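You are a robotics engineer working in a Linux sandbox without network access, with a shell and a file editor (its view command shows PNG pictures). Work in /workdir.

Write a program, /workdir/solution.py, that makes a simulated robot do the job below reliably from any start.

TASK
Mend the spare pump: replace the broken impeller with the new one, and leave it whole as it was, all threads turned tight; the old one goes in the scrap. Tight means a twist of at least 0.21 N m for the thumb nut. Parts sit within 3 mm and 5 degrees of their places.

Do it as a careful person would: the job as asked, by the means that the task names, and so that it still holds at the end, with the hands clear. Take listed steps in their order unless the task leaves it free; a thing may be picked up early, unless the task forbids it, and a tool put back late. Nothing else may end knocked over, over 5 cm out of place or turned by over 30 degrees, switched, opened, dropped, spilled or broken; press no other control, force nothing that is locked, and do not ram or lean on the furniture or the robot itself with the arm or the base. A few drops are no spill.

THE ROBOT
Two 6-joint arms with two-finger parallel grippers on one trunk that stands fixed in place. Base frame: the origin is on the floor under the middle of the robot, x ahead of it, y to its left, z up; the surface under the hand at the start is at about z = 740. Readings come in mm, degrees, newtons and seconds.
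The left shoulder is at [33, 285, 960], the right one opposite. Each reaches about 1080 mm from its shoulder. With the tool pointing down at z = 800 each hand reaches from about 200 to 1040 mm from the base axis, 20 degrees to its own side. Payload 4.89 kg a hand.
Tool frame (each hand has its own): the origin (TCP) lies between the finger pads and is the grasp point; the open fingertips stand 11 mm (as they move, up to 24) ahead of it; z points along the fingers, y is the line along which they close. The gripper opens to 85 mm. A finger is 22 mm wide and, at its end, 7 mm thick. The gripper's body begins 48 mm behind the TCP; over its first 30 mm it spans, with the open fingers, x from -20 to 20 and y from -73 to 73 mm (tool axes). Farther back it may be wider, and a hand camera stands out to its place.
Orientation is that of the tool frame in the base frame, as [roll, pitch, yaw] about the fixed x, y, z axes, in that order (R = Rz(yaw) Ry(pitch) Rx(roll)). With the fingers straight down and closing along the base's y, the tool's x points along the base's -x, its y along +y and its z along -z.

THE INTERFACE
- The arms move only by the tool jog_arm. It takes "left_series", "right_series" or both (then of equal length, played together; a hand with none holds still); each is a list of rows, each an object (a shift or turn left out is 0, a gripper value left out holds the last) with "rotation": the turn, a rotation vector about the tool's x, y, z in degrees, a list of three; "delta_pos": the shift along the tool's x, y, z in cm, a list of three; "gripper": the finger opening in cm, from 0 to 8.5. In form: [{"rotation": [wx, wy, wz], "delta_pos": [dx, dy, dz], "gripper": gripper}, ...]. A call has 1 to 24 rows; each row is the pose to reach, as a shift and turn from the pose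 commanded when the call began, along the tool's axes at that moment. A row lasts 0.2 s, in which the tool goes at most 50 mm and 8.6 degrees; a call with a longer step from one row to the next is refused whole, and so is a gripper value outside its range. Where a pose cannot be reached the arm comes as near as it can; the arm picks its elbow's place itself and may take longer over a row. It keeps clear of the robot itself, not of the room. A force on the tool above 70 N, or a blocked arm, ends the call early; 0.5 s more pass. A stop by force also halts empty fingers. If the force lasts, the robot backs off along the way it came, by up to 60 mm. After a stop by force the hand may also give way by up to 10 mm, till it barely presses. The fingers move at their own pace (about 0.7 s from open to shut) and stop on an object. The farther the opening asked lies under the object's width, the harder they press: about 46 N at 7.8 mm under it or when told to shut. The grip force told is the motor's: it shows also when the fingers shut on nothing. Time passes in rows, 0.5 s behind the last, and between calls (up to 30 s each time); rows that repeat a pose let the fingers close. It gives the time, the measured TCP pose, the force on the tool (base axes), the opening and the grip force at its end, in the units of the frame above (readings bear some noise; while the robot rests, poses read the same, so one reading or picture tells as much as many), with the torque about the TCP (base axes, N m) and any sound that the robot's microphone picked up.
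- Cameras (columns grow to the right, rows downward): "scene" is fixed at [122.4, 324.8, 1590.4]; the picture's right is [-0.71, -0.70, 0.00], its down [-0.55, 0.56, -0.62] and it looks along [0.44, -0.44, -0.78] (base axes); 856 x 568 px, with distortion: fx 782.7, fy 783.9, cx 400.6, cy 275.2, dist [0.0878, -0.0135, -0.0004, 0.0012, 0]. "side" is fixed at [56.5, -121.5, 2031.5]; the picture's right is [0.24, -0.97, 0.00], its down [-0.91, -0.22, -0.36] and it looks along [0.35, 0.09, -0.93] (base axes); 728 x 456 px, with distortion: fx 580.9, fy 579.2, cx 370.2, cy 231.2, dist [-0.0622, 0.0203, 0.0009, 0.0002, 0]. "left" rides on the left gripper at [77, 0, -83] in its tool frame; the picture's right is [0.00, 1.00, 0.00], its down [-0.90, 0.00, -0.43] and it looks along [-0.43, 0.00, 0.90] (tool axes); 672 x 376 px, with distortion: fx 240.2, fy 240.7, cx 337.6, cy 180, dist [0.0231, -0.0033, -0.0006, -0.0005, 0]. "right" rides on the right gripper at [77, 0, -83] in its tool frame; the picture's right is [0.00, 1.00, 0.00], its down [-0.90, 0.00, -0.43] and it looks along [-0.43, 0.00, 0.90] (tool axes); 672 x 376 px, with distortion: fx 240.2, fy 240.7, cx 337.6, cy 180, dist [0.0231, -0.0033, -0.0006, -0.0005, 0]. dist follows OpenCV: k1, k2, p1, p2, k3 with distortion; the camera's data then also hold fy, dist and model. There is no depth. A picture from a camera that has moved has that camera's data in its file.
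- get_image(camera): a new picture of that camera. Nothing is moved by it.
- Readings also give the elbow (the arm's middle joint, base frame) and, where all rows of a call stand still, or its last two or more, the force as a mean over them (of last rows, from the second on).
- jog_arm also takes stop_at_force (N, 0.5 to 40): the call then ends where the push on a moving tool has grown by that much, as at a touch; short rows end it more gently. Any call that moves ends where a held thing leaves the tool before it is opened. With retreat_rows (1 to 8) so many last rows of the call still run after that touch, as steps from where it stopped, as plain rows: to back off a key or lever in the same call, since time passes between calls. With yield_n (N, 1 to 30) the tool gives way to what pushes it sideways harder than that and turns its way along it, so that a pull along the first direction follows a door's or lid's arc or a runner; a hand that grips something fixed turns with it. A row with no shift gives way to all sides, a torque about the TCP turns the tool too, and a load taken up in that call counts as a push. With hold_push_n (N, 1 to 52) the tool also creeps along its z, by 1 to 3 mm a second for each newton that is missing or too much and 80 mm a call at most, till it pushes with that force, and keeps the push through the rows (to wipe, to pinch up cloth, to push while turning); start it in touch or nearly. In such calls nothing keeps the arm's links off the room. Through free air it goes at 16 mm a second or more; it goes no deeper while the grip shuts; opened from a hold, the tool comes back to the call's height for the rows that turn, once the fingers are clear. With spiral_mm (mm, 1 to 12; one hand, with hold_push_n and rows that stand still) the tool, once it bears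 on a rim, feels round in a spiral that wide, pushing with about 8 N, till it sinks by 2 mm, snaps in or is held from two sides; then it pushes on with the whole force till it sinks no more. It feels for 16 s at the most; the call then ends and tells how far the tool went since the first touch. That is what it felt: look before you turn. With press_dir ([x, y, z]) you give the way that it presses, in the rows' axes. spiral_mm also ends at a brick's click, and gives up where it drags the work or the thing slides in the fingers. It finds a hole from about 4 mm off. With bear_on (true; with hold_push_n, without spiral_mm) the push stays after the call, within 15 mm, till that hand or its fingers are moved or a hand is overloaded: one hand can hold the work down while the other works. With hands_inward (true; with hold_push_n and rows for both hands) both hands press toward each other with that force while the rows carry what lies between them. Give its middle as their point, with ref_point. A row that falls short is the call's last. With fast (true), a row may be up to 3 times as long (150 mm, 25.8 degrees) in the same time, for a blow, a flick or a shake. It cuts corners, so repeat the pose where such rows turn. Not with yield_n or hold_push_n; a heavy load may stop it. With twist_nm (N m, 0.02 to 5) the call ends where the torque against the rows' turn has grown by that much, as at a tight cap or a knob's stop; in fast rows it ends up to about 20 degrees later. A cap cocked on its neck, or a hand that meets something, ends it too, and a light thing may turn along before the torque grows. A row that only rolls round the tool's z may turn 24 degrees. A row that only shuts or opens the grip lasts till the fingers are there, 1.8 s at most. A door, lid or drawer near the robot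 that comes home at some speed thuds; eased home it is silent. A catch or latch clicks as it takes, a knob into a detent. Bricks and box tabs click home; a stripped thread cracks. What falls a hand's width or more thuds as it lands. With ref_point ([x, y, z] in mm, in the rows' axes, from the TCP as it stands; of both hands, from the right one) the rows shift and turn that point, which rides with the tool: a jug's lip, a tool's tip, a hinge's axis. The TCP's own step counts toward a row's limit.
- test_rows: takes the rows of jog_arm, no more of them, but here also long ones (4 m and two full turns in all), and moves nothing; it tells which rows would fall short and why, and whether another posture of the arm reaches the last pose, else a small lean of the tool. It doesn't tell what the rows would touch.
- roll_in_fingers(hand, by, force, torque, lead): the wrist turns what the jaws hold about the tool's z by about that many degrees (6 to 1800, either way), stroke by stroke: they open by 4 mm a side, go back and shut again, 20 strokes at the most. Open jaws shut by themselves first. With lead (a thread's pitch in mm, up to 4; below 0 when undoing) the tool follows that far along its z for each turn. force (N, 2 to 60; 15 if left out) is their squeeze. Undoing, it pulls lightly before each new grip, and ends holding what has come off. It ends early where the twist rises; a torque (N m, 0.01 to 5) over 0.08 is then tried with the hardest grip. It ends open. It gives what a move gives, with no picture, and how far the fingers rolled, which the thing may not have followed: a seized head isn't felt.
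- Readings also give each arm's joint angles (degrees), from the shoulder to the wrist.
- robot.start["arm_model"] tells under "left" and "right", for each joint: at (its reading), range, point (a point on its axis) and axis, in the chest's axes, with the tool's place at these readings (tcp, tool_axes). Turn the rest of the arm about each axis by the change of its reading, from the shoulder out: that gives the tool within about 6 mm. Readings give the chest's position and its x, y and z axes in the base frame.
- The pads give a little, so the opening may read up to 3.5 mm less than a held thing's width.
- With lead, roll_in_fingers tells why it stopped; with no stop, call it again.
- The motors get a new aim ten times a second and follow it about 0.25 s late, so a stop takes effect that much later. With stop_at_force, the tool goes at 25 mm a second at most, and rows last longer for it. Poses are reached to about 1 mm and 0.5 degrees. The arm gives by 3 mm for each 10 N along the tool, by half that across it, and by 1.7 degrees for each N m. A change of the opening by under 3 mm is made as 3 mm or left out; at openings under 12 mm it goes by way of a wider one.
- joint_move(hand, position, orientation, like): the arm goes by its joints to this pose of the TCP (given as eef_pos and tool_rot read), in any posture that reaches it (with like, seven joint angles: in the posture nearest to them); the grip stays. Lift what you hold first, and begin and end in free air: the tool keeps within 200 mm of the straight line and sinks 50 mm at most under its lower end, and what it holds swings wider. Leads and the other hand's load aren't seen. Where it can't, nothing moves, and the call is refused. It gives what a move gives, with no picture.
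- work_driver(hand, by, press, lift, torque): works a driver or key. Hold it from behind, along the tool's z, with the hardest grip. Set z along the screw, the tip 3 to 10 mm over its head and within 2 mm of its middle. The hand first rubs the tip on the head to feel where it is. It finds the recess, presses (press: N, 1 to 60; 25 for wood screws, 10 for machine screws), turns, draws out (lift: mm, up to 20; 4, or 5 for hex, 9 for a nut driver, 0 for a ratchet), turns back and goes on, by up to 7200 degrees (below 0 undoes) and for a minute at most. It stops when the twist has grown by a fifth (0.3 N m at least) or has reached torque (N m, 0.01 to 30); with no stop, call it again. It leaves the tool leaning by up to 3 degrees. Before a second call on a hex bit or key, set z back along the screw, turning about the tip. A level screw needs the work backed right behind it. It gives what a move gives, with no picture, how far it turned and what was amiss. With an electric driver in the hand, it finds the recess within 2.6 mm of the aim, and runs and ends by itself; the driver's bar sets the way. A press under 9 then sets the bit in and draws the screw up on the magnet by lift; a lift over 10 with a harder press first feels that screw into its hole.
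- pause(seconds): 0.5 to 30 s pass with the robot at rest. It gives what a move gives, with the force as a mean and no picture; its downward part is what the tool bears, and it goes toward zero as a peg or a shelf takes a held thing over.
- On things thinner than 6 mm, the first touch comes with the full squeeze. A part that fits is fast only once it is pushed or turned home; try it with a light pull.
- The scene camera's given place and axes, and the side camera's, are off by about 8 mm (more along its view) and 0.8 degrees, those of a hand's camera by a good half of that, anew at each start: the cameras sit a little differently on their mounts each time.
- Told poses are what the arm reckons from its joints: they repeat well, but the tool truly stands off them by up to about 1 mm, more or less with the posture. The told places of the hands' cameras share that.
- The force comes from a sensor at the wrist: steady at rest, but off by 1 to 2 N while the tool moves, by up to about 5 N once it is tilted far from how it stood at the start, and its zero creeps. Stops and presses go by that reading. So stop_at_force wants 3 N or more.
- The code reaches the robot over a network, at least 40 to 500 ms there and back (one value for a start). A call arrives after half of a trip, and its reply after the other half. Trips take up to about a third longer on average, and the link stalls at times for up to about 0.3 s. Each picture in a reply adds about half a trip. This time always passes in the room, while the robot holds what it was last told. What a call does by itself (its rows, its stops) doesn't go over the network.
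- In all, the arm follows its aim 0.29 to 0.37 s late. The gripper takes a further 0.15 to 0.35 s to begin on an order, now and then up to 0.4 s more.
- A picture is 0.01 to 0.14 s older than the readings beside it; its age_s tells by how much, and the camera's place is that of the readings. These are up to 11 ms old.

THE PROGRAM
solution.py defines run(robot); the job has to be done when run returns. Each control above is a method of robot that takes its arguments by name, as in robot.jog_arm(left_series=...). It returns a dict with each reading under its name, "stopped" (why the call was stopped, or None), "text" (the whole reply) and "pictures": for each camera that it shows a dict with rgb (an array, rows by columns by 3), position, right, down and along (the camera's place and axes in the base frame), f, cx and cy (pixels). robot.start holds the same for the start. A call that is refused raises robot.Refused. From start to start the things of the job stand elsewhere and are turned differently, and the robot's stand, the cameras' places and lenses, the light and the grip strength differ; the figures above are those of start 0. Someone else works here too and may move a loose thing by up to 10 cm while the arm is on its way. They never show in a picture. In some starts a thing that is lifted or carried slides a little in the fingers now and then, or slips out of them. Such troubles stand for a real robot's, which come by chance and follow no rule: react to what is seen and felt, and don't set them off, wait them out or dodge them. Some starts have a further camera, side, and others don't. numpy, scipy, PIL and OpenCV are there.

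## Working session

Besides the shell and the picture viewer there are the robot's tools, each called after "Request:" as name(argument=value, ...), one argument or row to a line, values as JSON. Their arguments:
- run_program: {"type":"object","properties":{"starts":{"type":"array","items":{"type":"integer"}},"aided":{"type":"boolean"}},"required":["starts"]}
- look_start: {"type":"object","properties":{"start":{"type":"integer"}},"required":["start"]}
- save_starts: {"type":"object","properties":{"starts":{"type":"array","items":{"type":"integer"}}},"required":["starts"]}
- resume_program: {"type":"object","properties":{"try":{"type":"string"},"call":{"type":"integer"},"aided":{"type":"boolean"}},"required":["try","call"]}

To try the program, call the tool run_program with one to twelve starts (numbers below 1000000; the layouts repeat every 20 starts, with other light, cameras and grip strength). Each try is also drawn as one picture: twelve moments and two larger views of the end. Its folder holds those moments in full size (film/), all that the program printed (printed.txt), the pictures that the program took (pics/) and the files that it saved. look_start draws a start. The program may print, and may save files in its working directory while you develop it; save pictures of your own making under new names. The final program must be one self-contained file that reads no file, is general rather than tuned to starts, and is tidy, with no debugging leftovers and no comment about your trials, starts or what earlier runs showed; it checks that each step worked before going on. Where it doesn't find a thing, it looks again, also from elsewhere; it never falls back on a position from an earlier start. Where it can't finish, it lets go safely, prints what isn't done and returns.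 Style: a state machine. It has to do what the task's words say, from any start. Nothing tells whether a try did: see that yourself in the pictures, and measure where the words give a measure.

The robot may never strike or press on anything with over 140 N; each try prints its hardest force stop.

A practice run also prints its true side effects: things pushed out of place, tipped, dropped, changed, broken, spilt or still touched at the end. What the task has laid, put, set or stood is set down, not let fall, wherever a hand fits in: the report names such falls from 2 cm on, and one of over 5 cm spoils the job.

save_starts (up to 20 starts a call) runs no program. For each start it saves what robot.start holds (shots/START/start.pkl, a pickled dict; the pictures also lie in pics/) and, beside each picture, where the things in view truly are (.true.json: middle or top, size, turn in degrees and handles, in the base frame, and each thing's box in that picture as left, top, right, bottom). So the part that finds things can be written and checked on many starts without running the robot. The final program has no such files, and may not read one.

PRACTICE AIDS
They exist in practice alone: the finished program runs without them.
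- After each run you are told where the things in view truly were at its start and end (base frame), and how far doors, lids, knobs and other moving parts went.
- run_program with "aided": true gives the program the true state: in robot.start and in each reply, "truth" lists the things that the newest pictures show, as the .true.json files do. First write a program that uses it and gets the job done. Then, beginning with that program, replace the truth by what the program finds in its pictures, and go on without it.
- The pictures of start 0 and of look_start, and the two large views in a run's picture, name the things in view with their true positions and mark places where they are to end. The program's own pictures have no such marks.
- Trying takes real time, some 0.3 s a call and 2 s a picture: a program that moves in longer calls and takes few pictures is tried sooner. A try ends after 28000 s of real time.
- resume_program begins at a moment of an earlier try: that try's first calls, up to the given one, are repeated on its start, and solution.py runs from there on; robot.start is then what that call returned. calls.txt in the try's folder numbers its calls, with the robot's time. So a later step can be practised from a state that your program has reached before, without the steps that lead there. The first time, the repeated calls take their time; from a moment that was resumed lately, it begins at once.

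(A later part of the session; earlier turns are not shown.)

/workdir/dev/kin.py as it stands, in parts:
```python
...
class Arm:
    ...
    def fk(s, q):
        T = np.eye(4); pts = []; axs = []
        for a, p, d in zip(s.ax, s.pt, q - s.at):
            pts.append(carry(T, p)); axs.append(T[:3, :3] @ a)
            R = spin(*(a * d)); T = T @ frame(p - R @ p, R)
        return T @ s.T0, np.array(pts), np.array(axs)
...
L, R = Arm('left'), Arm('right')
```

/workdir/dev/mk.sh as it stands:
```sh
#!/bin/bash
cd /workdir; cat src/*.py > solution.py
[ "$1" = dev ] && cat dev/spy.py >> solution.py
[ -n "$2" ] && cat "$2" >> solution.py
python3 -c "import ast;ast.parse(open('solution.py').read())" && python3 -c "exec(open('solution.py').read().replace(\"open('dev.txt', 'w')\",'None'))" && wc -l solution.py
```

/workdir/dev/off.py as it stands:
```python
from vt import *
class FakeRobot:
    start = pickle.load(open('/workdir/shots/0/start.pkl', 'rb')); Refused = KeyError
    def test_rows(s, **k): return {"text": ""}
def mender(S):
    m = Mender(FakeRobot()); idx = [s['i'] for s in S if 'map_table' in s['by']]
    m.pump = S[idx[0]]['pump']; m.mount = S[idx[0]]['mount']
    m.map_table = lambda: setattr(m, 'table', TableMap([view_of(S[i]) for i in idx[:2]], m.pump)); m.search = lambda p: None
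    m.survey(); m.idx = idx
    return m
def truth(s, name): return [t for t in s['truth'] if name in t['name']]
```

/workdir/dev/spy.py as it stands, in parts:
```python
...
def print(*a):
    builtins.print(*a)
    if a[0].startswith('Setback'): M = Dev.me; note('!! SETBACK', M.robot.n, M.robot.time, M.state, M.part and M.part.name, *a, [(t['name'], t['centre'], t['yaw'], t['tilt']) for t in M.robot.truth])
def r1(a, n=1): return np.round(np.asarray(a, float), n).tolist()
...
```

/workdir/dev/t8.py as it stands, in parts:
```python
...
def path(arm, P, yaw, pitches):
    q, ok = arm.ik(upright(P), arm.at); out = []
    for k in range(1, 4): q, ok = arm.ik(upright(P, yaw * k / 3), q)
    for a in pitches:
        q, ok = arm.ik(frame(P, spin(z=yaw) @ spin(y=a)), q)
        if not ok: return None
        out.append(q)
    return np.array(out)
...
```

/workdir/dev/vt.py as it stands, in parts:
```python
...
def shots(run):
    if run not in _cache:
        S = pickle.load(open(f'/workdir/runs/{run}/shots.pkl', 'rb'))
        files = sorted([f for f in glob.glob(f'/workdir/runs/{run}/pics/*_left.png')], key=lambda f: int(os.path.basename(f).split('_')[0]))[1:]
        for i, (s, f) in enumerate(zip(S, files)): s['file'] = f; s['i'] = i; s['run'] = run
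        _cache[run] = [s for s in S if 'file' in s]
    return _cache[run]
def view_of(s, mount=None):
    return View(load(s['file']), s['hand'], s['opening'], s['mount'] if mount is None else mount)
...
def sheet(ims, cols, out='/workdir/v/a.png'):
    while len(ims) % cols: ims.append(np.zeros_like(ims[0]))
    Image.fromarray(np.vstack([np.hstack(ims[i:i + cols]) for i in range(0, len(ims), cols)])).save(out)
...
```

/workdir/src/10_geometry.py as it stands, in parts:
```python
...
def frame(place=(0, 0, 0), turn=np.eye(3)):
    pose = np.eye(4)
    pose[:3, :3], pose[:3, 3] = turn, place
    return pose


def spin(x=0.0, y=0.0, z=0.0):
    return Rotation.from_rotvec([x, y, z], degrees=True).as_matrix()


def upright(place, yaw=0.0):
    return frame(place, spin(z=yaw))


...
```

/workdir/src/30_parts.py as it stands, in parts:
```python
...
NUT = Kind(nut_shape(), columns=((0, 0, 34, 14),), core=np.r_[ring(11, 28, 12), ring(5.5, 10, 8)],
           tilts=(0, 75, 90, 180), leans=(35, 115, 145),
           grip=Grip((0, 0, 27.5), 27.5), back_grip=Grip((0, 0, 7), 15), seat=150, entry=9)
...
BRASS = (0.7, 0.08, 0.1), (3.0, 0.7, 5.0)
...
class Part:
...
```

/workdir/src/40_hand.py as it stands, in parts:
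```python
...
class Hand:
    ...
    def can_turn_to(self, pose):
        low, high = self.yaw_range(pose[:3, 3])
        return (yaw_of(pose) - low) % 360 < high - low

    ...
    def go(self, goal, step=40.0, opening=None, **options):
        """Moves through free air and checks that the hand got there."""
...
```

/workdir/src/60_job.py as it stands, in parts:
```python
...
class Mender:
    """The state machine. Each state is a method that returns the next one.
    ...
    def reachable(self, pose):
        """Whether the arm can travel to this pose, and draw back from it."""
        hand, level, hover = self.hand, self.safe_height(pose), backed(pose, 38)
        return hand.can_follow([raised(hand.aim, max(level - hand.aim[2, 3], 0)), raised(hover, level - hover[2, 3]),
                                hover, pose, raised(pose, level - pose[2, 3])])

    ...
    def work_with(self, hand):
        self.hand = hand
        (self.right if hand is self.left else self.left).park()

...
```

Request:
run_program(
  starts=[118,24,7],
  aided=true,
)

```text
start 118: the program ran to its end; ended at 1162 s after 511 calls; force stops 0; side effects: none; picture: runs/034_start118/film.png
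truly, at the start (base frame, mm): new impeller middle [594.0, 169.0, 754.0], turned -92.0 degrees; pump cover middle [420.0, 10.0, 890.0], turned -90.0 degrees; intake strainer middle [420.0, 10.0, 897.0], turned -90.0 degrees; thumb nut middle [420.0, 66.0, 907.0], turned -90.0 degrees; thumb nut middle [420.0, -46.0, 907.0], turned -90.0 degrees; scrap top [476.0, -177.0, 744.0], turned -72.0 degrees; leaflet middle [670.0, -124.0, 873.0], turned -89.0 degrees; scrap tray middle [476.0, -177.0, 752.0], turned -72.0 degrees; red two-by-two brick middle [441.0, -299.0, 752.0], turned 91.0 degrees; black round brick middle [436.0, -354.0, 752.0], turned 87.0 degrees
truly, at the end (base frame, mm): new impeller middle [420.0, 10.0, 876.0], turned -92.0 degrees; pump cover middle [421.0, 10.0, 890.0], turned -90.0 degrees; intake strainer middle [421.0, 10.0, 897.0], turned -90.0 degrees; thumb nut middle [420.0, 66.0, 907.0], turned -143.0 degrees; thumb nut middle [420.0, -46.0, 907.0], turned -139.0 degrees; broken impeller middle [475.0, -175.0, 758.0], turned -90.0 degrees; scrap top [476.0, -177.0, 744.0], turned -72.0 degrees; scrap tray middle [476.0, -177.0, 752.0], turned -72.0 degrees; leaflet middle [670.0, -124.0, 873.0], turned -89.0 degrees; grey base plate middle [351.0, -623.0, 745.0], turned 90.0 degrees; leaflet middle [674.0, -685.0, 873.0], turned -90.0 degrees; red two-by-two brick middle [441.0, -299.0, 752.0], turned 91.0 degrees; white two-by-two building plate middle [326.0, -303.0, 745.0], turned 91.0 degrees; yellow two-by-two brick middle [445.0, -462.0, 752.0], turned -89.0 degrees
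Setback: the part left the fingers.
left thumb nut: laid aside
Setback: the part left the fingers.
right thumb nut: laid aside
Setback: the part left the fingers.
Setback: the part left the fingers.
strainer: laid aside
Setback: the part left the fingers.
cover: laid aside
Setback: the part left the fingers.
broken impeller: put in the scrap
new impeller: fitted
cover: fitted
strainer: fitted
right thumb nut: fitted
left thumb nut: fitted
The right thumb nut has borne 0.35 N m.
right thumb nut: turned tight
The left thumb nut has borne 0.39 N m.
left thumb nut: turned tight
broken impeller: put in the scrap
The pump is mended, and the broken impeller is in the scrap.

start 24: the program ran to its end; ended at 1037 s after 509 calls; force stops 0; side effects: none; picture: runs/034_start24/film.png
truly, at the start (base frame, mm): new impeller middle [468.0, 265.0, 754.0], turned -158.0 degrees; pump cover middle [470.0, 60.0, 890.0], turned -90.0 degrees; intake strainer middle [470.0, 60.0, 897.0], turned -90.0 degrees; thumb nut middle [470.0, 116.0, 907.0], turned -90.0 degrees; thumb nut middle [470.0, 4.0, 907.0], turned -90.0 degrees; scrap top [465.0, -135.0, 744.0], turned -80.0 degrees; red two-by-two brick middle [491.0, -249.0, 752.0], turned 91.0 degrees; leaflet middle [712.0, -15.0, 873.0], turned -87.0 degrees
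truly, at the end (base frame, mm): new impeller middle [470.0, 60.0, 876.0], turned -158.0 degrees; pump cover middle [470.0, 59.0, 890.0], turned -90.0 degrees; intake strainer middle [470.0, 60.0, 897.0], turned -90.0 degrees; thumb nut middle [470.0, 116.0, 907.0], turned -134.0 degrees; thumb nut middle [470.0, 4.0, 907.0], turned -142.0 degrees; broken impeller middle [464.0, -133.0, 758.0], turned -90.0 degrees; scrap top [465.0, -135.0, 744.0], turned -80.0 degrees; leaflet middle [712.0, -15.0, 873.0], turned -87.0 degrees; scrap tray middle [465.0, -135.0, 752.0], turned -80.0 degrees; grey base plate middle [401.0, -573.0, 745.0], turned 90.0 degrees; red two-by-two brick middle [491.0, -249.0, 752.0], turned 91.0 degrees; white two-by-two building plate middle [376.0, -253.0, 745.0], turned 91.0 degrees
Setback: the part left the fingers.
left thumb nut: laid aside
Setback: the part left the fingers.
right thumb nut: laid aside
Setback: the part left the fingers.
strainer: laid aside
Setback: the part left the fingers.
cover: laid aside
Setback: the part left the fingers.
broken impeller: put in the scrap
new impeller: fitted
cover: fitted
strainer: fitted
right thumb nut: fitted
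left thumb nut: fitted
The right thumb nut has borne 0.35 N m.
right thumb nut: turned tight
The left thumb nut has borne 0.36 N m.
left thumb nut: turned tight
broken impeller: put in the scrap
The pump is mended, and the broken impeller is in the scrap.

start 7: the program ran to its end; ended at 1059 s after 695 calls; force stops 0; side effects: none; picture: runs/034_start7/film.png
truly, at the start (base frame, mm): new impeller middle [417.0, 152.0, 754.0], turned 136.0 degrees; pump cover middle [420.0, -40.0, 890.0], turned -90.0 degrees; intake strainer middle [420.0, -40.0, 897.0], turned -90.0 degrees; thumb nut middle [420.0, 16.0, 907.0], turned -90.0 degrees; thumb nut middle [420.0, -96.0, 907.0], turned -90.0 degrees; scrap top [438.0, -224.0, 744.0], turned -169.0 degrees; leaflet middle [655.0, -141.0, 873.0], turned -90.0 degrees; red two-by-two brick middle [441.0, -349.0, 752.0], turned 91.0 degrees; black round brick middle [437.0, -404.0, 752.0], turned 87.0 degrees; black two-by-two brick middle [443.0, -455.0, 752.0], turned 92.0 degrees; yellow two-by-two brick middle [445.0, -511.0, 752.0], turned -89.0 degrees; leaflet middle [886.0, -345.0, 873.0], turned 90.0 degrees; yellow two-by-ten building plate middle [384.0, -417.0, 745.0], turned -88.0 degrees; scrap tray middle [438.0, -224.0, 752.0], turned -169.0 degrees
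truly, at the end (base frame, mm): new impeller middle [420.0, -40.0, 876.0], turned 136.0 degrees; pump cover middle [420.0, -40.0, 891.0], turned -90.0 degrees; intake strainer middle [421.0, -40.0, 897.0], turned -90.0 degrees; thumb nut middle [263.0, -254.0, 757.0], turned 115.0 degrees; thumb nut middle [420.0, -96.0, 907.0], turned -120.0 degrees; broken impeller middle [437.0, -222.0, 758.0], turned -91.0 degrees; scrap top [438.0, -224.0, 744.0], turned -169.0 degrees; grey base plate middle [351.0, -673.0, 745.0], turned 90.0 degrees; yellow two-by-two brick middle [445.0, -511.0, 752.0], turned -89.0 degrees; leaflet middle [674.0, -735.0, 873.0], turned -90.0 degrees; white two-by-three brick middle [267.0, -493.0, 752.0], turned -87.0 degrees; blue two-by-two sloped brick middle [325.0, -469.0, 752.0], turned -89.0 degrees; black two-by-two brick middle [443.0, -455.0, 752.0], turned 92.0 degrees
Setback: the part left the fingers.
left thumb nut: laid aside
Setback: the part left the fingers.
right thumb nut: laid aside
Setback: the part left the fingers.
strainer: laid aside
Setback: the part left the fingers.
cover: laid aside
Setback: the part left the fingers.
broken impeller: put in the scrap
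new impeller: fitted
cover: fitted
strainer: fitted
right thumb nut: fitted
Setback: the left thumb nut is not where it was.
Setback: the left thumb nut cannot be taken as it lies.
Setback: the left thumb nut cannot be taken as it lies.
Setback: the left thumb nut cannot be taken as it lies.
Setback: the hand cannot reach its goal.
Setback: the left thumb nut cannot be taken as it lies.
Setback: the left thumb nut cannot be taken as it lies.
Not done: left thumb nut fitted; right thumb nut turned tight; left thumb nut turned tight; broken impeller put in the scrap
```

```bash
cd /workdir; dev/mk.sh; for r in runs/034_start*; do echo == $r; grep -E 'SETBACK|examine|found|Traceback|hand_over' $r/dev.txt | cut -c1-170; done
```

```text
1470 solution.py
== runs/034_start118
   found new impeller loose c[594.4, 169.2, 756.5] yaw -0.0 tilt 0.0 true ([594.0, 169.0, 754.0], -92.0, 0)
   found scrap tray loose c[476.8, -175.9, 754.5] yaw 17.7 tilt 0.0 true ([476.0, -177.0, 752.0], -72.0, 0)
!! SETBACK 64 151.1 lay_down left thumb nut Setback: the part left the fingers. [('new impeller', [594.0, 169.0, 754.0], -92.0, 0), ('pump cover', [420.0, 10.0, 890.0], -
   examine 17 6 0.67 ('c[419.9, 65.9, 915.5] yaw 0.8 tilt 1.5', 'true', ([420.0, 66.0, 913.0], -24.0, 0))
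   found left thumb nut seat c[420.3, 65.5, 915.5] yaw -0.0 tilt 0.0 true ([420.0, 66.0, 913.0], -24.0, 0)
!! SETBACK 128 319.8 lay_down right thumb nut Setback: the part left the fingers. [('new impeller', [594.0, 169.0, 754.0], -92.0, 0), ('pump cover', [420.0, 10.0, 891.0],
   examine 26 6 0.69 ('c[419.8, -46.2, 915.5] yaw -0.6 tilt 1.0', 'true', ([420.0, -46.0, 913.0], -17.0, 0))
   found right thumb nut seat c[420.3, -46.5, 915.5] yaw -0.0 tilt 0.0 true ([420.0, -46.0, 913.0], -17.0, 0)
!! SETBACK 171 417.7 lay_down strainer Setback: the part left the fingers. [('new impeller', [594.0, 169.0, 754.0], -92.0, 0), ('pump cover', [420.0, 10.0, 891.0], -90.0,
   examine 35 6 0.70 ('c[420.0, 9.6, 899.4] yaw 0.1 tilt 0.7', 'true', ([420.0, 10.0, 897.0], -90.0, 0))
   found strainer seat c[420.3, 9.5, 899.4] yaw -0.0 tilt 0.0 true ([420.0, 10.0, 897.0], -90.0, 0)
!! SETBACK 193 464.5 lay_down strainer Setback: the part left the fingers. [('new impeller', [594.0, 169.0, 754.0], -92.0, 0), ('pump cover', [420.0, 10.0, 891.0], -90.0,
   found strainer loose c[288.2, 30.7, 754.0] yaw -12.8 tilt 0.0 true ([288.0, 31.0, 752.0], -103.0, 0)
!! SETBACK 210 501.3 lay_down cover Setback: the part left the fingers. [('new impeller', [594.0, 169.0, 754.0], -92.0, 0), ('pump cover', [420.0, 10.0, 891.0], -90.0, 0)
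   examine 43 6 0.69 ('c[420.1, 9.7, 893.1] yaw -0.2 tilt 0.3', 'true', ([420.0, 10.0, 891.0], -90.0, 0))
   found cover seat c[420.3, 9.5, 893.1] yaw -0.0 tilt 0.0 true ([420.0, 10.0, 891.0], -90.0, 0)
!! SETBACK 248 591.9 scrap broken impeller Setback: the part left the fingers. [('new impeller', [594.0, 169.0, 754.0], -92.0, 0), ('pump cover', [340.0, 186.0, 751.0], -
   found scrap tray loose c[475.7, -176.2, 754.5] yaw 17.8 tilt 0.0 true ([476.0, -177.0, 752.0], -72.0, 0)
   examine 51 6 0.78 ('c[419.7, 9.7, 897.7] yaw -6.6 tilt 0.8', 'true', ([420.0, 10.0, 894.0], -90.0, 1))
   found broken impeller seat c[420.3, 9.5, 897.7] yaw -0.0 tilt 0.0 true ([420.0, 10.0, 894.0], -90.0, 1)
   found scrap tray loose c[475.6, -176.1, 754.5] yaw 17.4 tilt 0.0 true ([476.0, -177.0, 752.0], -72.0, 0)
   found scrap tray loose c[476.4, -176.1, 754.5] yaw 18.7 tilt 0.0 true ([476.0, -177.0, 752.0], -72.0, 0)
   found broken impeller loose c[475.7, -175.8, 760.5] yaw -0.0 tilt 0.0 true ([475.0, -175.0, 758.0], -90.0, 0)
   found new impeller loose c[594.7, 169.2, 756.5] yaw -0.0 tilt 0.0 true ([594.0, 169.0, 754.0], -92.0, 0)
   found cover loose c[340.4, 186.3, 752.5] yaw 0.4 tilt 0.0 true ([340.0, 186.0, 751.0], -90.0, 0)
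   found strainer loose c[288.1, 30.6, 754.0] yaw -12.8 tilt 0.0 true ([288.0, 31.0, 752.0], -103.0, 0)
   found right thumb nut loose c[460.8, 168.4, 759.0] yaw -0.0 tilt 0.0 true ([460.0, 170.0, 757.0], -133.0, 0)
   found left thumb nut loose c[308.8, -110.9, 759.0] yaw -0.0 tilt 0.0 true ([309.0, -110.0, 757.0], -136.0, 0)
   found scrap tray loose c[476.0, -175.9, 754.5] yaw 18.0 tilt 0.0 true ([476.0, -177.0, 752.0], -72.0, 0)
   found broken impeller loose c[475.7, -175.7, 760.5] yaw -0.0 tilt 0.0 true ([475.0, -175.0, 758.0], -90.0, 0)
== runs/034_start24
   found new impeller loose c[467.2, 265.1, 754.9] yaw -0.0 tilt 0.0 true ([468.0, 265.0, 754.0], -158.0, 0)
   found scrap tray loose c[464.2, -133.2, 752.9] yaw 9.8 tilt 0.0 true ([465.0, -135.0, 752.0], -80.0, 0)
!! SETBACK 60 129.8 lay_down left thumb nut Setback: the part left the fingers. [('new impeller', [468.0, 265.0, 754.0], -158.0, 0), ('pump cover', [470.0, 60.0, 890.0], 
   examine 15 6 0.70 ('c[469.3, 116.1, 914.2] yaw 0.5 tilt 0.3', 'true', ([470.0, 116.0, 913.0], -15.0, 0))
   found left thumb nut seat c[469.7, 116.0, 914.2] yaw 0.1 tilt 0.0 true ([470.0, 116.0, 913.0], -15.0, 0)
!! SETBACK 124 282.8 lay_down right thumb nut Setback: the part left the fingers. [('new impeller', [468.0, 265.0, 754.0], -158.0, 0), ('pump cover', [470.0, 60.0, 891.0]
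   examine 24 6 0.73 ('c[469.1, 3.8, 914.6] yaw 2.3 tilt 0.5', 'true', ([470.0, 4.0, 913.0], -15.0, 0))
   found right thumb nut seat c[469.9, 4.0, 914.6] yaw 0.1 tilt 0.0 true ([470.0, 4.0, 913.0], -15.0, 0)
!! SETBACK 167 368.6 lay_down strainer Setback: the part left the fingers. [('new impeller', [468.0, 265.0, 754.0], -158.0, 0), ('pump cover', [470.0, 60.0, 891.0], -90.0
   examine 33 6 0.71 ('c[469.5, 60.7, 897.6] yaw -0.3 tilt 2.5', 'true', ([470.0, 60.0, 897.0], -90.0, 0))
   found strainer seat c[469.8, 60.0, 897.6] yaw 0.1 tilt 0.0 true ([470.0, 60.0, 897.0], -90.0, 0)
!! SETBACK 210 446.2 lay_down cover Setback: the part left the fingers. [('new impeller', [468.0, 265.0, 754.0], -158.0, 0), ('pump cover', [470.0, 60.0, 891.0], -89.0, 0
   examine 42 6 0.70 ('c[469.4, 60.1, 891.5] yaw 0.6 tilt 0.2', 'true', ([470.0, 60.0, 891.0], -89.0, 0))
   found cover seat c[469.8, 60.0, 891.5] yaw 0.1 tilt 0.0 true ([470.0, 60.0, 891.0], -89.0, 0)
!! SETBACK 248 526.9 scrap broken impeller Setback: the part left the fingers. [('new impeller', [468.0, 265.0, 754.0], -158.0, 0), ('pump cover', [342.0, 220.0, 751.0], 
   found scrap tray loose c[463.7, -133.2, 752.9] yaw 9.8 tilt 0.0 true ([465.0, -135.0, 752.0], -80.0, 0)
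   examine 50 6 0.77 ('c[469.4, 60.0, 891.4] yaw -3.7 tilt 0.2', 'true', ([470.0, 60.0, 889.0], -90.0, 0))
   found broken impeller seat c[469.8, 60.0, 891.4] yaw 0.1 tilt 0.0 true ([470.0, 60.0, 889.0], -90.0, 0)
   found scrap tray loose c[464.1, -133.0, 752.9] yaw 9.7 tilt 0.0 true ([465.0, -135.0, 752.0], -80.0, 0)
   found scrap tray loose c[464.2, -133.0, 752.9] yaw 9.8 tilt 0.0 true ([465.0, -135.0, 752.0], -80.0, 0)
   found broken impeller loose c[464.3, -133.2, 758.9] yaw -0.0 tilt 0.0 true ([464.0, -133.0, 758.0], -90.0, 0)
   found new impeller loose c[467.4, 265.2, 754.9] yaw -0.0 tilt 0.0 true ([468.0, 265.0, 754.0], -158.0, 0)
   found cover loose c[341.5, 219.9, 750.9] yaw -0.1 tilt 0.0 true ([342.0, 220.0, 751.0], -90.0, 0)
   found strainer loose c[333.6, 51.4, 752.4] yaw 0.0 tilt 0.0 true ([334.0, 52.0, 752.0], -90.0, 0)
   found right thumb nut loose c[534.1, 203.3, 757.4] yaw -0.0 tilt 0.0 true ([534.0, 204.0, 757.0], -129.0, 0)
   found left thumb nut loose c[342.3, -68.3, 757.4] yaw -0.0 tilt 0.0 true ([343.0, -68.0, 757.0], -129.0, 0)
   found scrap tray loose c[463.9, -133.3, 752.9] yaw 9.7 tilt 0.0 true ([465.0, -135.0, 752.0], -80.0, 0)
   found broken impeller loose c[464.2, -133.4, 758.9] yaw -0.0 tilt 0.0 true ([464.0, -133.0, 758.0], -90.0, 0)
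== runs/034_start7
   found new impeller loose c[417.2, 152.5, 755.8] yaw -0.0 tilt 0.0 true ([417.0, 152.0, 754.0], 136.0, 0)
   found scrap tray loose c[436.6, -222.5, 753.8] yaw 10.5 tilt 0.0 true ([438.0, -224.0, 752.0], -169.0, 0)
!! SETBACK 60 126.9 lay_down left thumb nut Setback: the part left the fingers. [('new impeller', [417.0, 152.0, 754.0], 136.0, 0), ('pump cover', [420.0, -40.0, 890.0], 
   examine 15 6 0.56 ('c[419.3, 16.3, 915.4] yaw -2.2 tilt 1.4', 'true', ([420.0, 16.0, 913.0], -15.0, 0))
   examine 18 6 0.56 ('c[419.4, 16.3, 915.4] yaw -0.5 tilt 0.9', 'true', ([420.0, 16.0, 913.0], -15.0, 0))
   examine 20 1 0.57 ('c[419.4, 16.3, 915.4] yaw -1.5 tilt 1.8', 'true', ([420.0, 16.0, 913.0], -15.0, 0))
   examine 22 1 0.31 ('c[425.8, 26.1, 923.3] yaw -122.5 tilt 75.7', 'true', ([420.0, 16.0, 913.0], -15.0, 0))
   examine 26 3 0.22 ('c[656.2, -22.6, 786.1] yaw -157.2 tilt 34.3', 'true', ([420.0, 16.0, 913.0], -15.0, 0))
   examine 28 1 0.20 ('c[654.8, -174.4, 761.7] yaw -151.8 tilt 91.1', 'true', ([420.0, -96.0, 907.0], -90.0, 0))
   examine 30 1 0.00 False
   examine 38 1 0.00 False
   found left thumb nut seat c[420.2, 15.8, 915.4] yaw -0.3 tilt 0.0 true ([420.0, 16.0, 913.0], -15.0, 0)
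!! SETBACK 170 369.2 lay_down right thumb nut Setback: the part left the fingers. [('new impeller', [417.0, 152.0, 754.0], 136.0, 0), ('pump cover', [420.0, -40.0, 891.0]
   examine 47 6 0.65 ('c[419.4, -95.8, 915.1] yaw -0.5 tilt 0.4', 'true', ([420.0, -96.0, 913.0], -13.0, 0))
   found right thumb nut seat c[419.5, -96.2, 915.1] yaw -0.3 tilt 0.0 true ([420.0, -96.0, 913.0], -13.0, 0)
!! SETBACK 213 452.7 lay_down strainer Setback: the part left the fingers. [('new impeller', [417.0, 152.0, 754.0], 136.0, 0), ('pump cover', [420.0, -40.0, 891.0], -90.0
   examine 56 6 0.65 ('c[420.6, -39.9, 898.6] yaw -0.3 tilt 1.8', 'true', ([421.0, -40.0, 897.0], -90.0, 0))
   found strainer seat c[419.9, -40.2, 898.6] yaw -0.3 tilt 0.0 true ([421.0, -40.0, 897.0], -90.0, 0)
!! SETBACK 256 527.6 lay_down cover Setback: the part left the fingers. [('new impeller', [417.0, 152.0, 754.0], 136.0, 0), ('pump cover', [420.0, -40.0, 891.0], -90.0, 0
   examine 65 6 0.67 ('c[419.5, -40.1, 892.4] yaw -0.5 tilt 0.5', 'true', ([420.0, -40.0, 891.0], -90.0, 0))
   found cover seat c[419.9, -40.2, 892.4] yaw -0.3 tilt 0.0 true ([420.0, -40.0, 891.0], -90.0, 0)
!! SETBACK 294 607.1 scrap broken impeller Setback: the part left the fingers. [('new impeller', [417.0, 152.0, 754.0], 136.0, 0), ('pump cover', [292.0, 120.0, 751.0], -
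   found scrap tray loose c[436.6, -222.1, 753.8] yaw 10.7 tilt 0.0 true ([438.0, -224.0, 752.0], -169.0, 0)
   examine 73 6 0.64 ('c[419.8, -40.1, 888.7] yaw -2.3 tilt 0.4', 'true', ([420.0, -40.0, 886.0], -90.0, 1))
   found broken impeller seat c[419.9, -40.2, 888.7] yaw -0.3 tilt 0.0 true ([420.0, -40.0, 886.0], -90.0, 1)
   found scrap tray loose c[436.7, -222.0, 753.8] yaw 10.8 tilt 0.0 true ([438.0, -224.0, 752.0], -169.0, 0)
   found scrap tray loose c[436.9, -222.4, 753.8] yaw 10.6 tilt 0.0 true ([438.0, -224.0, 752.0], -169.0, 0)
   found broken impeller loose c[437.0, -221.8, 759.8] yaw 0.0 tilt 0.0 true ([437.0, -222.0, 758.0], -91.0, 0)
   found new impeller loose c[417.1, 152.1, 755.8] yaw -0.0 tilt 0.0 true ([417.0, 152.0, 754.0], 136.0, 0)
   found cover loose c[291.9, 120.0, 751.8] yaw 0.4 tilt 0.0 true ([292.0, 120.0, 751.0], -90.0, 0)
   found strainer loose c[283.9, -48.3, 753.3] yaw -0.1 tilt 0.0 true ([284.0, -48.0, 752.0], -90.0, 0)
   found right thumb nut loose c[508.2, 135.6, 758.3] yaw -0.0 tilt 0.0 true ([508.0, 136.0, 757.0], -126.0, 0)
   found left thumb nut loose c[308.3, -167.5, 758.3] yaw -0.0 tilt 0.0 true ([309.0, -168.0, 757.0], -128.0, 0)
!! SETBACK 460 926.4 approach left thumb nut Setback: the left thumb nut is not where it was. [('new impeller', [420.0, -40.0, 876.0], 136.0, 0), ('pump cover', [420.0, -
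   examine 98 5 0.65 ('c[261.8, -254.5, 758.5] yaw 1.9 tilt 176.4', 'true', ([263.0, -254.0, 757.0], 116.0, 180))
   found left thumb nut loose c[261.8, -254.5, 759.1] yaw -149.1 tilt 176.4 true ([263.0, -254.0, 757.0], 116.0, 180)
!! SETBACK 494 936.5 approach left thumb nut Setback: the left thumb nut cannot be taken as it lies. [('new impeller', [420.0, -40.0, 876.0], 136.0, 0), ('pump cover', [4
   examine 101 6 0.65 ('c[262.5, -252.9, 760.8] yaw 0.4 tilt 178.3', 'true', ([263.0, -254.0, 757.0], 116.0, 180))
   found left thumb nut loose c[262.5, -252.9, 758.7] yaw 6.9 tilt 178.3 true ([263.0, -254.0, 757.0], 116.0, 180)
!! SETBACK 527 948.8 approach left thumb nut Setback: the left thumb nut cannot be taken as it lies. [('new impeller', [420.0, -40.0, 876.0], 136.0, 0), ('pump cover', [4
   examine 104 6 0.72 ('c[262.7, -253.8, 758.7] yaw -0.0 tilt 179.5', 'true', ([263.0, -254.0, 757.0], 116.0, 180))
   found left thumb nut loose c[262.7, -253.8, 758.4] yaw -156.6 tilt 179.5 true ([263.0, -254.0, 757.0], 116.0, 180)
!! SETBACK 562 962.7 approach left thumb nut Setback: the left thumb nut cannot be taken as it lies. [('new impeller', [420.0, -40.0, 876.0], 136.0, 0), ('pump cover', [4
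   examine 107 3 0.63 ('c[262.9, -253.1, 759.3] yaw 0.1 tilt 179.0', 'true', ([263.0, -254.0, 757.0], 116.0, 180))
   found left thumb nut loose c[262.9, -253.1, 758.5] yaw 98.6 tilt 179.0 true ([263.0, -254.0, 757.0], 116.0, 180)
599 996.7 hand_over left thumb nut
!! SETBACK 602 999.9 hand_over left thumb nut Setback: the hand cannot reach its goal. [('new impeller', [420.0, -40.0, 876.0], 136.0, 0), ('pump cover', [420.0, -40.0, 8
   examine 113 4 0.67 ('c[262.1, -254.2, 760.2] yaw -5.6 tilt 178.4', 'true', ([263.0, -254.0, 757.0], 115.0, 180))
   found left thumb nut loose c[262.1, -254.2, 758.6] yaw -88.4 tilt 178.4 true ([263.0, -254.0, 757.0], 115.0, 180)
!! SETBACK 640 1018.1 approach left thumb nut Setback: the left thumb nut cannot be taken as it lies. [('new impeller', [420.0, -40.0, 876.0], 136.0, 0), ('pump cover', [
   examine 116 5 0.72 ('c[262.0, -253.3, 760.0] yaw -0.1 tilt 179.1', 'true', ([263.0, -254.0, 757.0], 115.0, 180))
   found left thumb nut loose c[262.0, -253.3, 758.5] yaw -172.9 tilt 179.1 true ([263.0, -254.0, 757.0], 115.0, 180)
!! SETBACK 675 1031.3 approach left thumb nut Setback: the left thumb nut cannot be taken as it lies. [('new impeller', [420.0, -40.0, 876.0], 136.0, 0), ('pump cover', [
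   examine 119 4 0.73 ('c[261.9, -254.1, 759.5] yaw 0.7 tilt 179.0', 'true', ([263.0, -254.0, 757.0], 115.0, 180))
   found left thumb nut loose c[261.9, -254.1, 758.5] yaw -54.2 tilt 179.0 true ([263.0, -254.0, 757.0], 115.0, 180)
```

```bash
cd /workdir; wc -l solution.py; tail -3 solution.py; awk '/found left thumb nut loose c\[308.3/{f=1} f' runs/034_start7/dev.txt | grep -v ' cand ' | cut -c1-260 | head -24; echo ....; awk '/^5[89][0-9] .* approach/{f=1} f' runs/034_start7/dev.txt | head -5 | cut -c1-200; grep -n -B14 -A12 'hand_over left thumb nut$' runs/034_start7/dev.txt | grep -v ' cand ' | cut -c1-330
```

```text
1470 solution.py

def run(robot):
    Mender(robot).run()
   found left thumb nut loose c[308.3, -167.5, 758.3] yaw -0.0 tilt 0.0 true ([309.0, -168.0, 757.0], -128.0, 0)
456 915.7 approach left thumb nut
   plan 1 top lean 0 [308.3, -167.5, 784.8] yaw -0.0 tilt 0.0 room [37.8]
      . 458 919.5 l [308.3, -167.8, 970.4] yaw 0.2 F [1.6, -0.3, 0.3] T 0.0 w 41.6 g 0.0  ([420.0, -96.0, 907.0], -120.0, 0)
      . 459 926.4 l [308.6, -168.1, 821.1] yaw 0.2 F [1.3, -0.4, 0.8] T 0.01 w 41.6 g 0.1  ([270.0, -240.0, 757.0], 116.0, 180)
!! SETBACK 460 926.4 approach left thumb nut Setback: the left thumb nut is not where it was. [('new impeller', [420.0, -40.0, 876.0], 136.0, 0), ('pump cover', [420.0, -40.0, 891.0], -90.0, 0), ('intake strainer', [421.0, -40.0, 897.0], -90.0, 0), ('thumb nut
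460 926.4 recover left thumb nut
      . 461 927.8 l [308.6, -168.1, 821.0] yaw 0.2 F [1.3, -0.6, 0.7] T 0.01 w 55.6 g 0.0  ([263.0, -254.0, 757.0], 116.0, 180)
      . 462 929.2 l [308.2, -167.9, 853.0] yaw 0.2 F [1.0, -0.6, -0.1] T -0.01 w 55.6 g 0.1  ([263.0, -254.0, 757.0], 116.0, 180)
462 929.2 locate left thumb nut
      . 463 930.7 l [308.1, -167.9, 970.0] yaw 0.2 F [1.5, -0.4, -0.1] T -0.01 w 55.6 g 0.0  ([420.0, -96.0, 907.0], -120.0, 0)
      . 464 931.7 l [346.9, -172.8, 991.2] yaw 0.2 F [1.1, -0.7, -0.2] T 0.0 w 55.6 g 0.1  ([420.0, -96.0, 907.0], -120.0, 0)
   sight 96 left thumb nut level 0 1.6s [0.74, 0.54, 0.39, 0.38] c[261.8, -254.6, 758.2] yaw -2.2 tilt 176.4
      . 466 934.5 l [322.5, -142.6, 991.1] yaw 0.0 F [1.6, -0.7, -0.2] T -0.01 w 55.6 g 0.0  ([420.0, -96.0, 907.0], -120.0, 0)
      . 468 936.5 l [318.0, -359.6, 990.6] yaw 0.0 F [1.1, -0.2, 0.3] T -0.01 w 55.6 g 0.1  ([263.0, -254.0, 757.0], 116.0, 180)
   examine 98 5 0.65 ('c[261.8, -254.5, 758.5] yaw 1.9 tilt 176.4', 'true', ([263.0, -254.0, 757.0], 116.0, 180))
   found left thumb nut loose c[261.8, -254.5, 759.1] yaw -149.1 tilt 176.4 true ([263.0, -254.0, 757.0], 116.0, 180)
469 936.5 approach left thumb nut
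!! SETBACK 494 936.5 approach left thumb nut Setback: the left thumb nut cannot be taken as it lies. [('new impeller', [420.0, -40.0, 876.0], 136.0, 0), ('pump cover', [420.0, -40.0, 891.0], -90.0, 0), ('intake strainer', [421.0, -40.0, 897.0], -90.0, 0), ('th
494 936.5 recover left thumb nut
      . 495 940.7 l [318.2, -359.5, 990.9] yaw 0.0 F [1.3, -0.3, 0.3] T -0.02 w 69.6 g 0.1  ([263.0, -254.0, 757.0], 116.0, 180)
      . 496 942.1 l [318.6, -359.9, 1022.7] yaw 0.0 F [1.4, -0.7, -0.4] T -0.01 w 69.6 g 0.1  ([263.0, -254.0, 757.0], 116.0, 180)
496 942.1 locate left thumb nut
      . 497 943.6 l [315.2, -244.8, 991.7] yaw 0.0 F [1.5, -0.6, 0.3] T 0.0 w 69.6 g 0.1  ([420.0, -96.0, 907.0], -120.0, 0)
....
857-570 973.9 approach left thumb nut
858-   plan 18 back lean 160 [268.7, -254.2, 784.2] yaw -6.4 tilt 20.3 room [82.7]
859-      . 589 978.2 l [361.6, -45.5, 1081.5] yaw 0.0 F [1.6, -0.6, 0.0] T 0.01 w 83.6 g 0.1  ([420.0, -96.0, 907.0], -120.0, 0)
860-      . 591 980.0 l [352.9, 127.0, 1081.4] yaw 0.0 F [1.5, -0.8, 0.3] T 0.0 w 83.6 g 0.1  ([420.0, -96.0, 907.0], -120.0, 0)
861-   spot [-64.0, 144.0]
862-      . 593 983.0 l [281.0, -256.1, 969.4] yaw -6.0 F [1.5, -1.1, -0.1] T -0.04 w 28.8 g 0.1  ([263.0, -254.0, 757.0], 116.0, 180)
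863-      . 594 989.9 l [281.5, -255.6, 818.0] yaw -6.0 F [1.5, -1.3, 0.0] T -0.07 w 28.8 g 0.0  ([263.0, -254.0, 757.0], 116.0, 180)
864-   confirm 110 c[264.3, -254.0, 758.6] yaw 98.6 tilt 178.2 shift [0.9, -0.9, 0.1] true ([263.0, -254.0, 757.0], 116.0, 180)
865-595 989.9 grasp left thumb nut
866-      . 596 991.2 l [279.4, -256.9, 812.9] yaw -5.8 F [1.6, -0.9, 0.2] T -0.04 w 28.8 g 0.0  ([263.0, -254.0, 757.0], 116.0, 180)
867-      . 597 993.6 l [269.6, -254.7, 784.3] yaw -5.8 F [1.6, -1.2, -0.1] T -0.06 w 28.8 g 0.1  ([263.0, -254.0, 757.0], 116.0, 180)
868-      . 598 994.9 l [269.7, -254.8, 784.4] yaw -5.8 F [1.5, -1.7, 0.3] T -0.05 w 15.5 g 43.5  ([263.0, -253.0, 757.0], 115.0, 180)
869-598 994.9 lift left thumb nut
870-      . 599 996.7 l [269.8, -254.5, 799.0] yaw -5.8 F [1.5, -1.1, -1.7] T -0.06 w 15.5 g 43.8  ([264.0, -253.0, 772.0], 115.0, 180)
871:599 996.7 hand_over left thumb nut
872-   ## 600 left hand out of reach, approached as far as the arm can: row 4 (row 4: the arm would meet the other arm; short by 22.0 mm and 0.0 degrees) [57.1, 41.5, 0.0, 73.6, 101.9, 76.6, 49.5] [-60.7, -13.1, 0.0, 104.8, 91.8, 90.1, -60.8]
873-      . 600 998.1 l [269.5, -254.4, 860.2] yaw -5.8 F [1.5, -1.2, -1.6] T -0.06 w 15.5 g 43.8  ([263.0, -253.0, 833.0], 115.0, 180)
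874-   ## 601 left hand out of reach, approached as far as the arm can: row 1 (row 1: the arm would meet the other arm; short by 21.0 mm and 0.0 degrees) [57.1, 41.5, 0.0, 73.6, 101.9, 76.6, 49.5] [-60.7, -13.1, 0.0, 104.8, 91.8, 90.1, -60.8]
875-      . 601 999.0 l [269.6, -254.4, 860.1] yaw -5.8 F [1.3, -1.4, -1.5] T -0.07 w 15.5 g 44.4  ([263.0, -253.0, 833.0], 115.0, 180)
876-   ## 602 left hand out of reach, approached as far as the arm can: row 1 (row 1: the arm would meet the other arm; short by 21.0 mm and 0.0 degrees) [57.1, 41.5, 0.0, 73.6, 101.9, 76.6, 49.5] [-60.7, -13.1, 0.0, 104.8, 91.8, 90.1, -60.8]
877-      . 602 999.9 l [269.6, -254.4, 860.1] yaw -5.8 F [1.5, -1.3, -1.5] T -0.05 w 15.5 g 43.5  ([263.0, -253.0, 833.0], 115.0, 179)
878-!! SETBACK 602 999.9 hand_over left thumb nut Setback: the hand cannot reach its goal. [('new impeller', [420.0, -40.0, 876.0], 136.0, 0), ('pump cover', [420.0, -40.0, 891.0], -90.0, 0), ('intake strainer', [421.0, -40.0, 897.0], -90.0, 0), ('thumb nut', [263.0, -253.0, 833.0], 115.0, 179), ('thumb nut', [420.0, -96.0, 907.
879-602 999.9 recover left thumb nut
880-      . 603 1002.9 l [269.1, -255.1, 805.0] yaw -6.0 F [1.4, -1.1, -0.8] T -0.03 w 15.5 g 43.6  ([263.0, -254.0, 777.0], 115.0, 180)
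881-      . 604 1006.6 l [269.3, -255.3, 784.5] yaw -6.0 F [1.2, -1.1, 0.7] T -0.05 w 15.5 g 44.0 STOP ([263.0, -254.0, 757.0], 115.0, 180)
882-      . 605 1007.9 l [269.3, -255.3, 784.5] yaw -6.0 F [1.3, -1.0, 0.3] T -0.05 w 29.5 g 0.0  ([263.0, -254.0, 757.0], 115.0, 180)
883-      . 606 1009.3 l [279.1, -257.8, 814.3] yaw -6.0 F [1.3, -1.1, -0.6] T -0.06 w 29.5 g 0.1  ([263.0, -254.0, 757.0], 115.0, 180)
```

```bash
cd /workdir/dev; cat > t24.py <<'E'
from off import *
S = shots('034_start7')
ims = []
for i in (94, 95, 96, 97, 98, 111):
    s = S[i]; im = view_of(s).rgb.astype(np.uint8).copy()
    cv2.putText(im, f"{i} {s['by'][0]} {s['by'][1]} call {s['n']}", (4, 14), 0, .5, (255, 255, 0), 1); ims.append(im)
    print(i, s['n'], s['by'][:2], [(t['centre'], t['tilt']) for t in s['truth'] if 'nut' in t['name']])
sheet(ims, 2)
E
python3 t24.py; cat kin.py | head -60
```

```text
94 456 ['look_from', 'search'] [([309.0, -168.0, 757.0], 0), ([420.0, -96.0, 907.0], 0)]
95 460 ['confirm', 'confirm'] [([269.0, -242.0, 757.0], 180), ([420.0, -96.0, 907.0], 0)]
96 465 ['look_from', 'search'] [([263.0, -254.0, 757.0], 180), ([420.0, -96.0, 907.0], 0)]
97 467 ['look_from', 'examine'] [([263.0, -254.0, 757.0], 180), ([420.0, -96.0, 907.0], 0)]
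98 469 ['look_from', 'examine'] [([263.0, -254.0, 757.0], 180), ([420.0, -96.0, 907.0], 0)]
111 609 ['look_from', 'search'] [([263.0, -254.0, 757.0], 180), ([420.0, -96.0, 907.0], 0)]
from vt import *
_s = pickle.load(open('/workdir/shots/0/start.pkl', 'rb')); AM = _s['arm_model']; CH = np.array([0, 0, 960.])
J = [0, 1, 3, 4, 5, 6]
class Arm:
    def __init__(s, side):
        m = AM[side]; s.at = np.array(m['at'])[J]; s.ax = np.array(m['axis'])[J]; s.pt = np.array(m['point'])[J] + CH; s.rng = np.array(m['range'])[J]
        s.T0 = frame(np.array(m['tcp']) + CH, np.array(m['tool_axes']).T) @ Hand.FLIP
    def fk(s, q):
        T = np.eye(4); pts = []; axs = []
        for a, p, d in zip(s.ax, s.pt, q - s.at):
            pts.append(carry(T, p)); axs.append(T[:3, :3] @ a)
            R = spin(*(a * d)); T = T @ frame(p - R @ p, R)
        return T @ s.T0, np.array(pts), np.array(axs)
    def ik(s, G, q):
        for _ in range(30):
            T, pts, axs = s.fk(q)
            e = np.r_[G[:3, 3] - T[:3, 3], 200 * Rotation.from_matrix(G[:3, :3] @ T[:3, :3].T).as_rotvec()]
            if norm(e) < .3: return q, True
            Jm = np.r_[np.cross(axs, T[:3, 3] - pts).T, 200 * axs.T]
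            dq = np.degrees(np.linalg.solve(Jm.T @ Jm + 4 * np.eye(6), Jm.T @ e)); q = q + dq * min(1, 20 / np.abs(dq).max())
        return q, False
    def links(s, q):
        T, p, a = s.fk(q)
        chain = [p[1], p[2], p[3], p[4], p[5], T[:3, 3] + T[:3, 2] * 90]
        return np.concatenate([np.linspace(u, v, 6) for u, v in zip(chain, chain[1:])])
L, R = Arm('left'), Arm('right')
```

View /workdir/v/a.png

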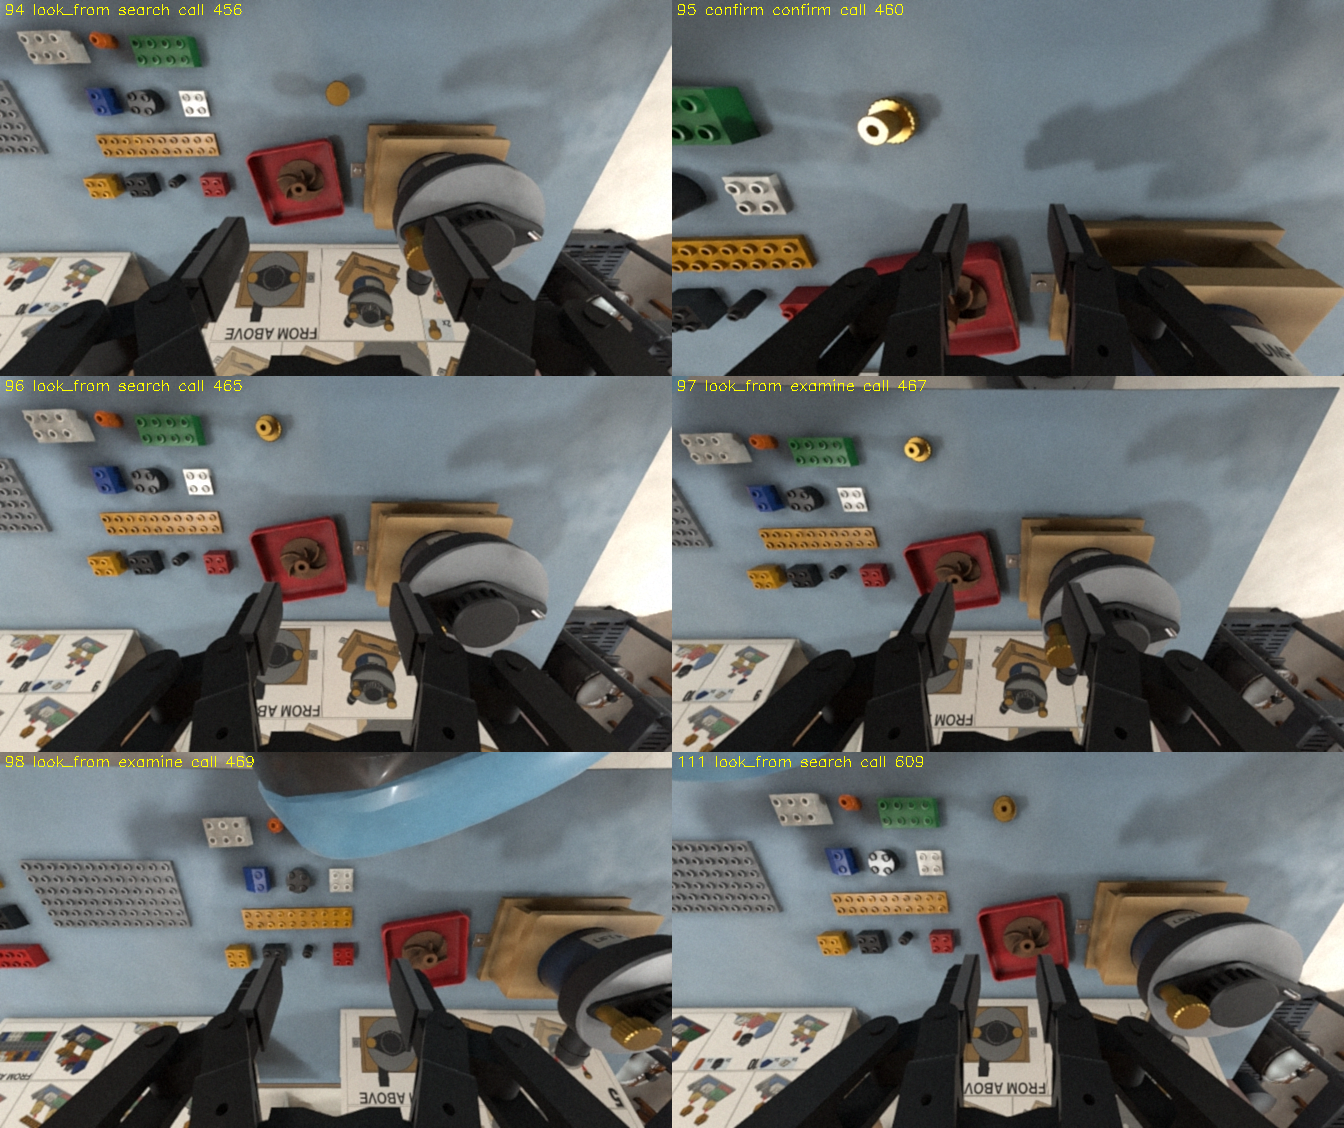

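```bash
cd /workdir; python3 - <<'E'
import sys; sys.path.insert(0,'dev')
from kin import *
for side,A,q in (('right',R,[-60.7,-13.1,104.8,91.8,90.1,-60.8]),('left',L,[57.1,41.5,73.6,101.9,76.6,49.5])):
    T,p,a=A.fk(np.array(q)); print(side, r1(T[:3,3])); print(np.round(np.c_[p,a*100]))
print(R.rng)
E
cat > dev/probe4.py <<'E'
def run(robot):
    m = Mender(robot); m.work_with(m.left); h = m.left
    m.pump = upright([420, -40, 741]); m.part = Part('n', NUT, BRASS, np.eye(4))
    h.go(upright([400, -40, 1000]))
    for place in ((300, -280), (263, -254), (235, -260), (215, -200), (200, -120)):
        print('place', place, 'yaws', list(range(-180, 180, 30)))
        for name, lean in (('up', (0, 0)), ('+x20', (0, 20)), ('+y20', (-20, 0)), ('+xy30', (-15, 26)), ('-x20', (0, -20))):
            row = ''
            for yaw in range(-180, 180, 30):
                pose = frame([*place, 784], spin(*lean) @ spin(z=yaw))
                row += ' .' if not h.can_turn_to(pose) else ' Y' if m.reachable(pose) else ' n'
            print('  ', name.ljust(6), row)
E
dev/mk.sh x dev/probe4.py
```

```text
right [370.2, -700.0, 1120.5]
[[  60. -420.  960.    0.    0.  100.]
 [ 180. -352.  960.   87.   49.    0.]
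 [  19. -333. 1374.   87.   49.   -0.]
 [ 211. -674. 1362.  -87.  -49.   -0.]
 [ 321. -612. 1362.  -49.   87.   -0.]
 [ 370. -700. 1263.   -0.   -0. -100.]]
left [269.9, -254.3, 860.1]
[[  60.  420.  960.    0.    0. -100.]
 [ -56.  345.  960.   84.   54.    0.]
 [ 207.  180. 1278.   84.   54.    0.]
 [ 400. -118. 1112.  -84.  -54.   -0.]
 [ 293. -187. 1112.   53.  -82.  -23.]
 [ 315. -263.  995.   32.   -6.   95.]]
[[-170.  170.]
 [ -95.  112.]
 [   2.  164.]
 [ -66.  273.]
 [-170.  170.]
 [-175.  175.]]
1482 solution.py
```

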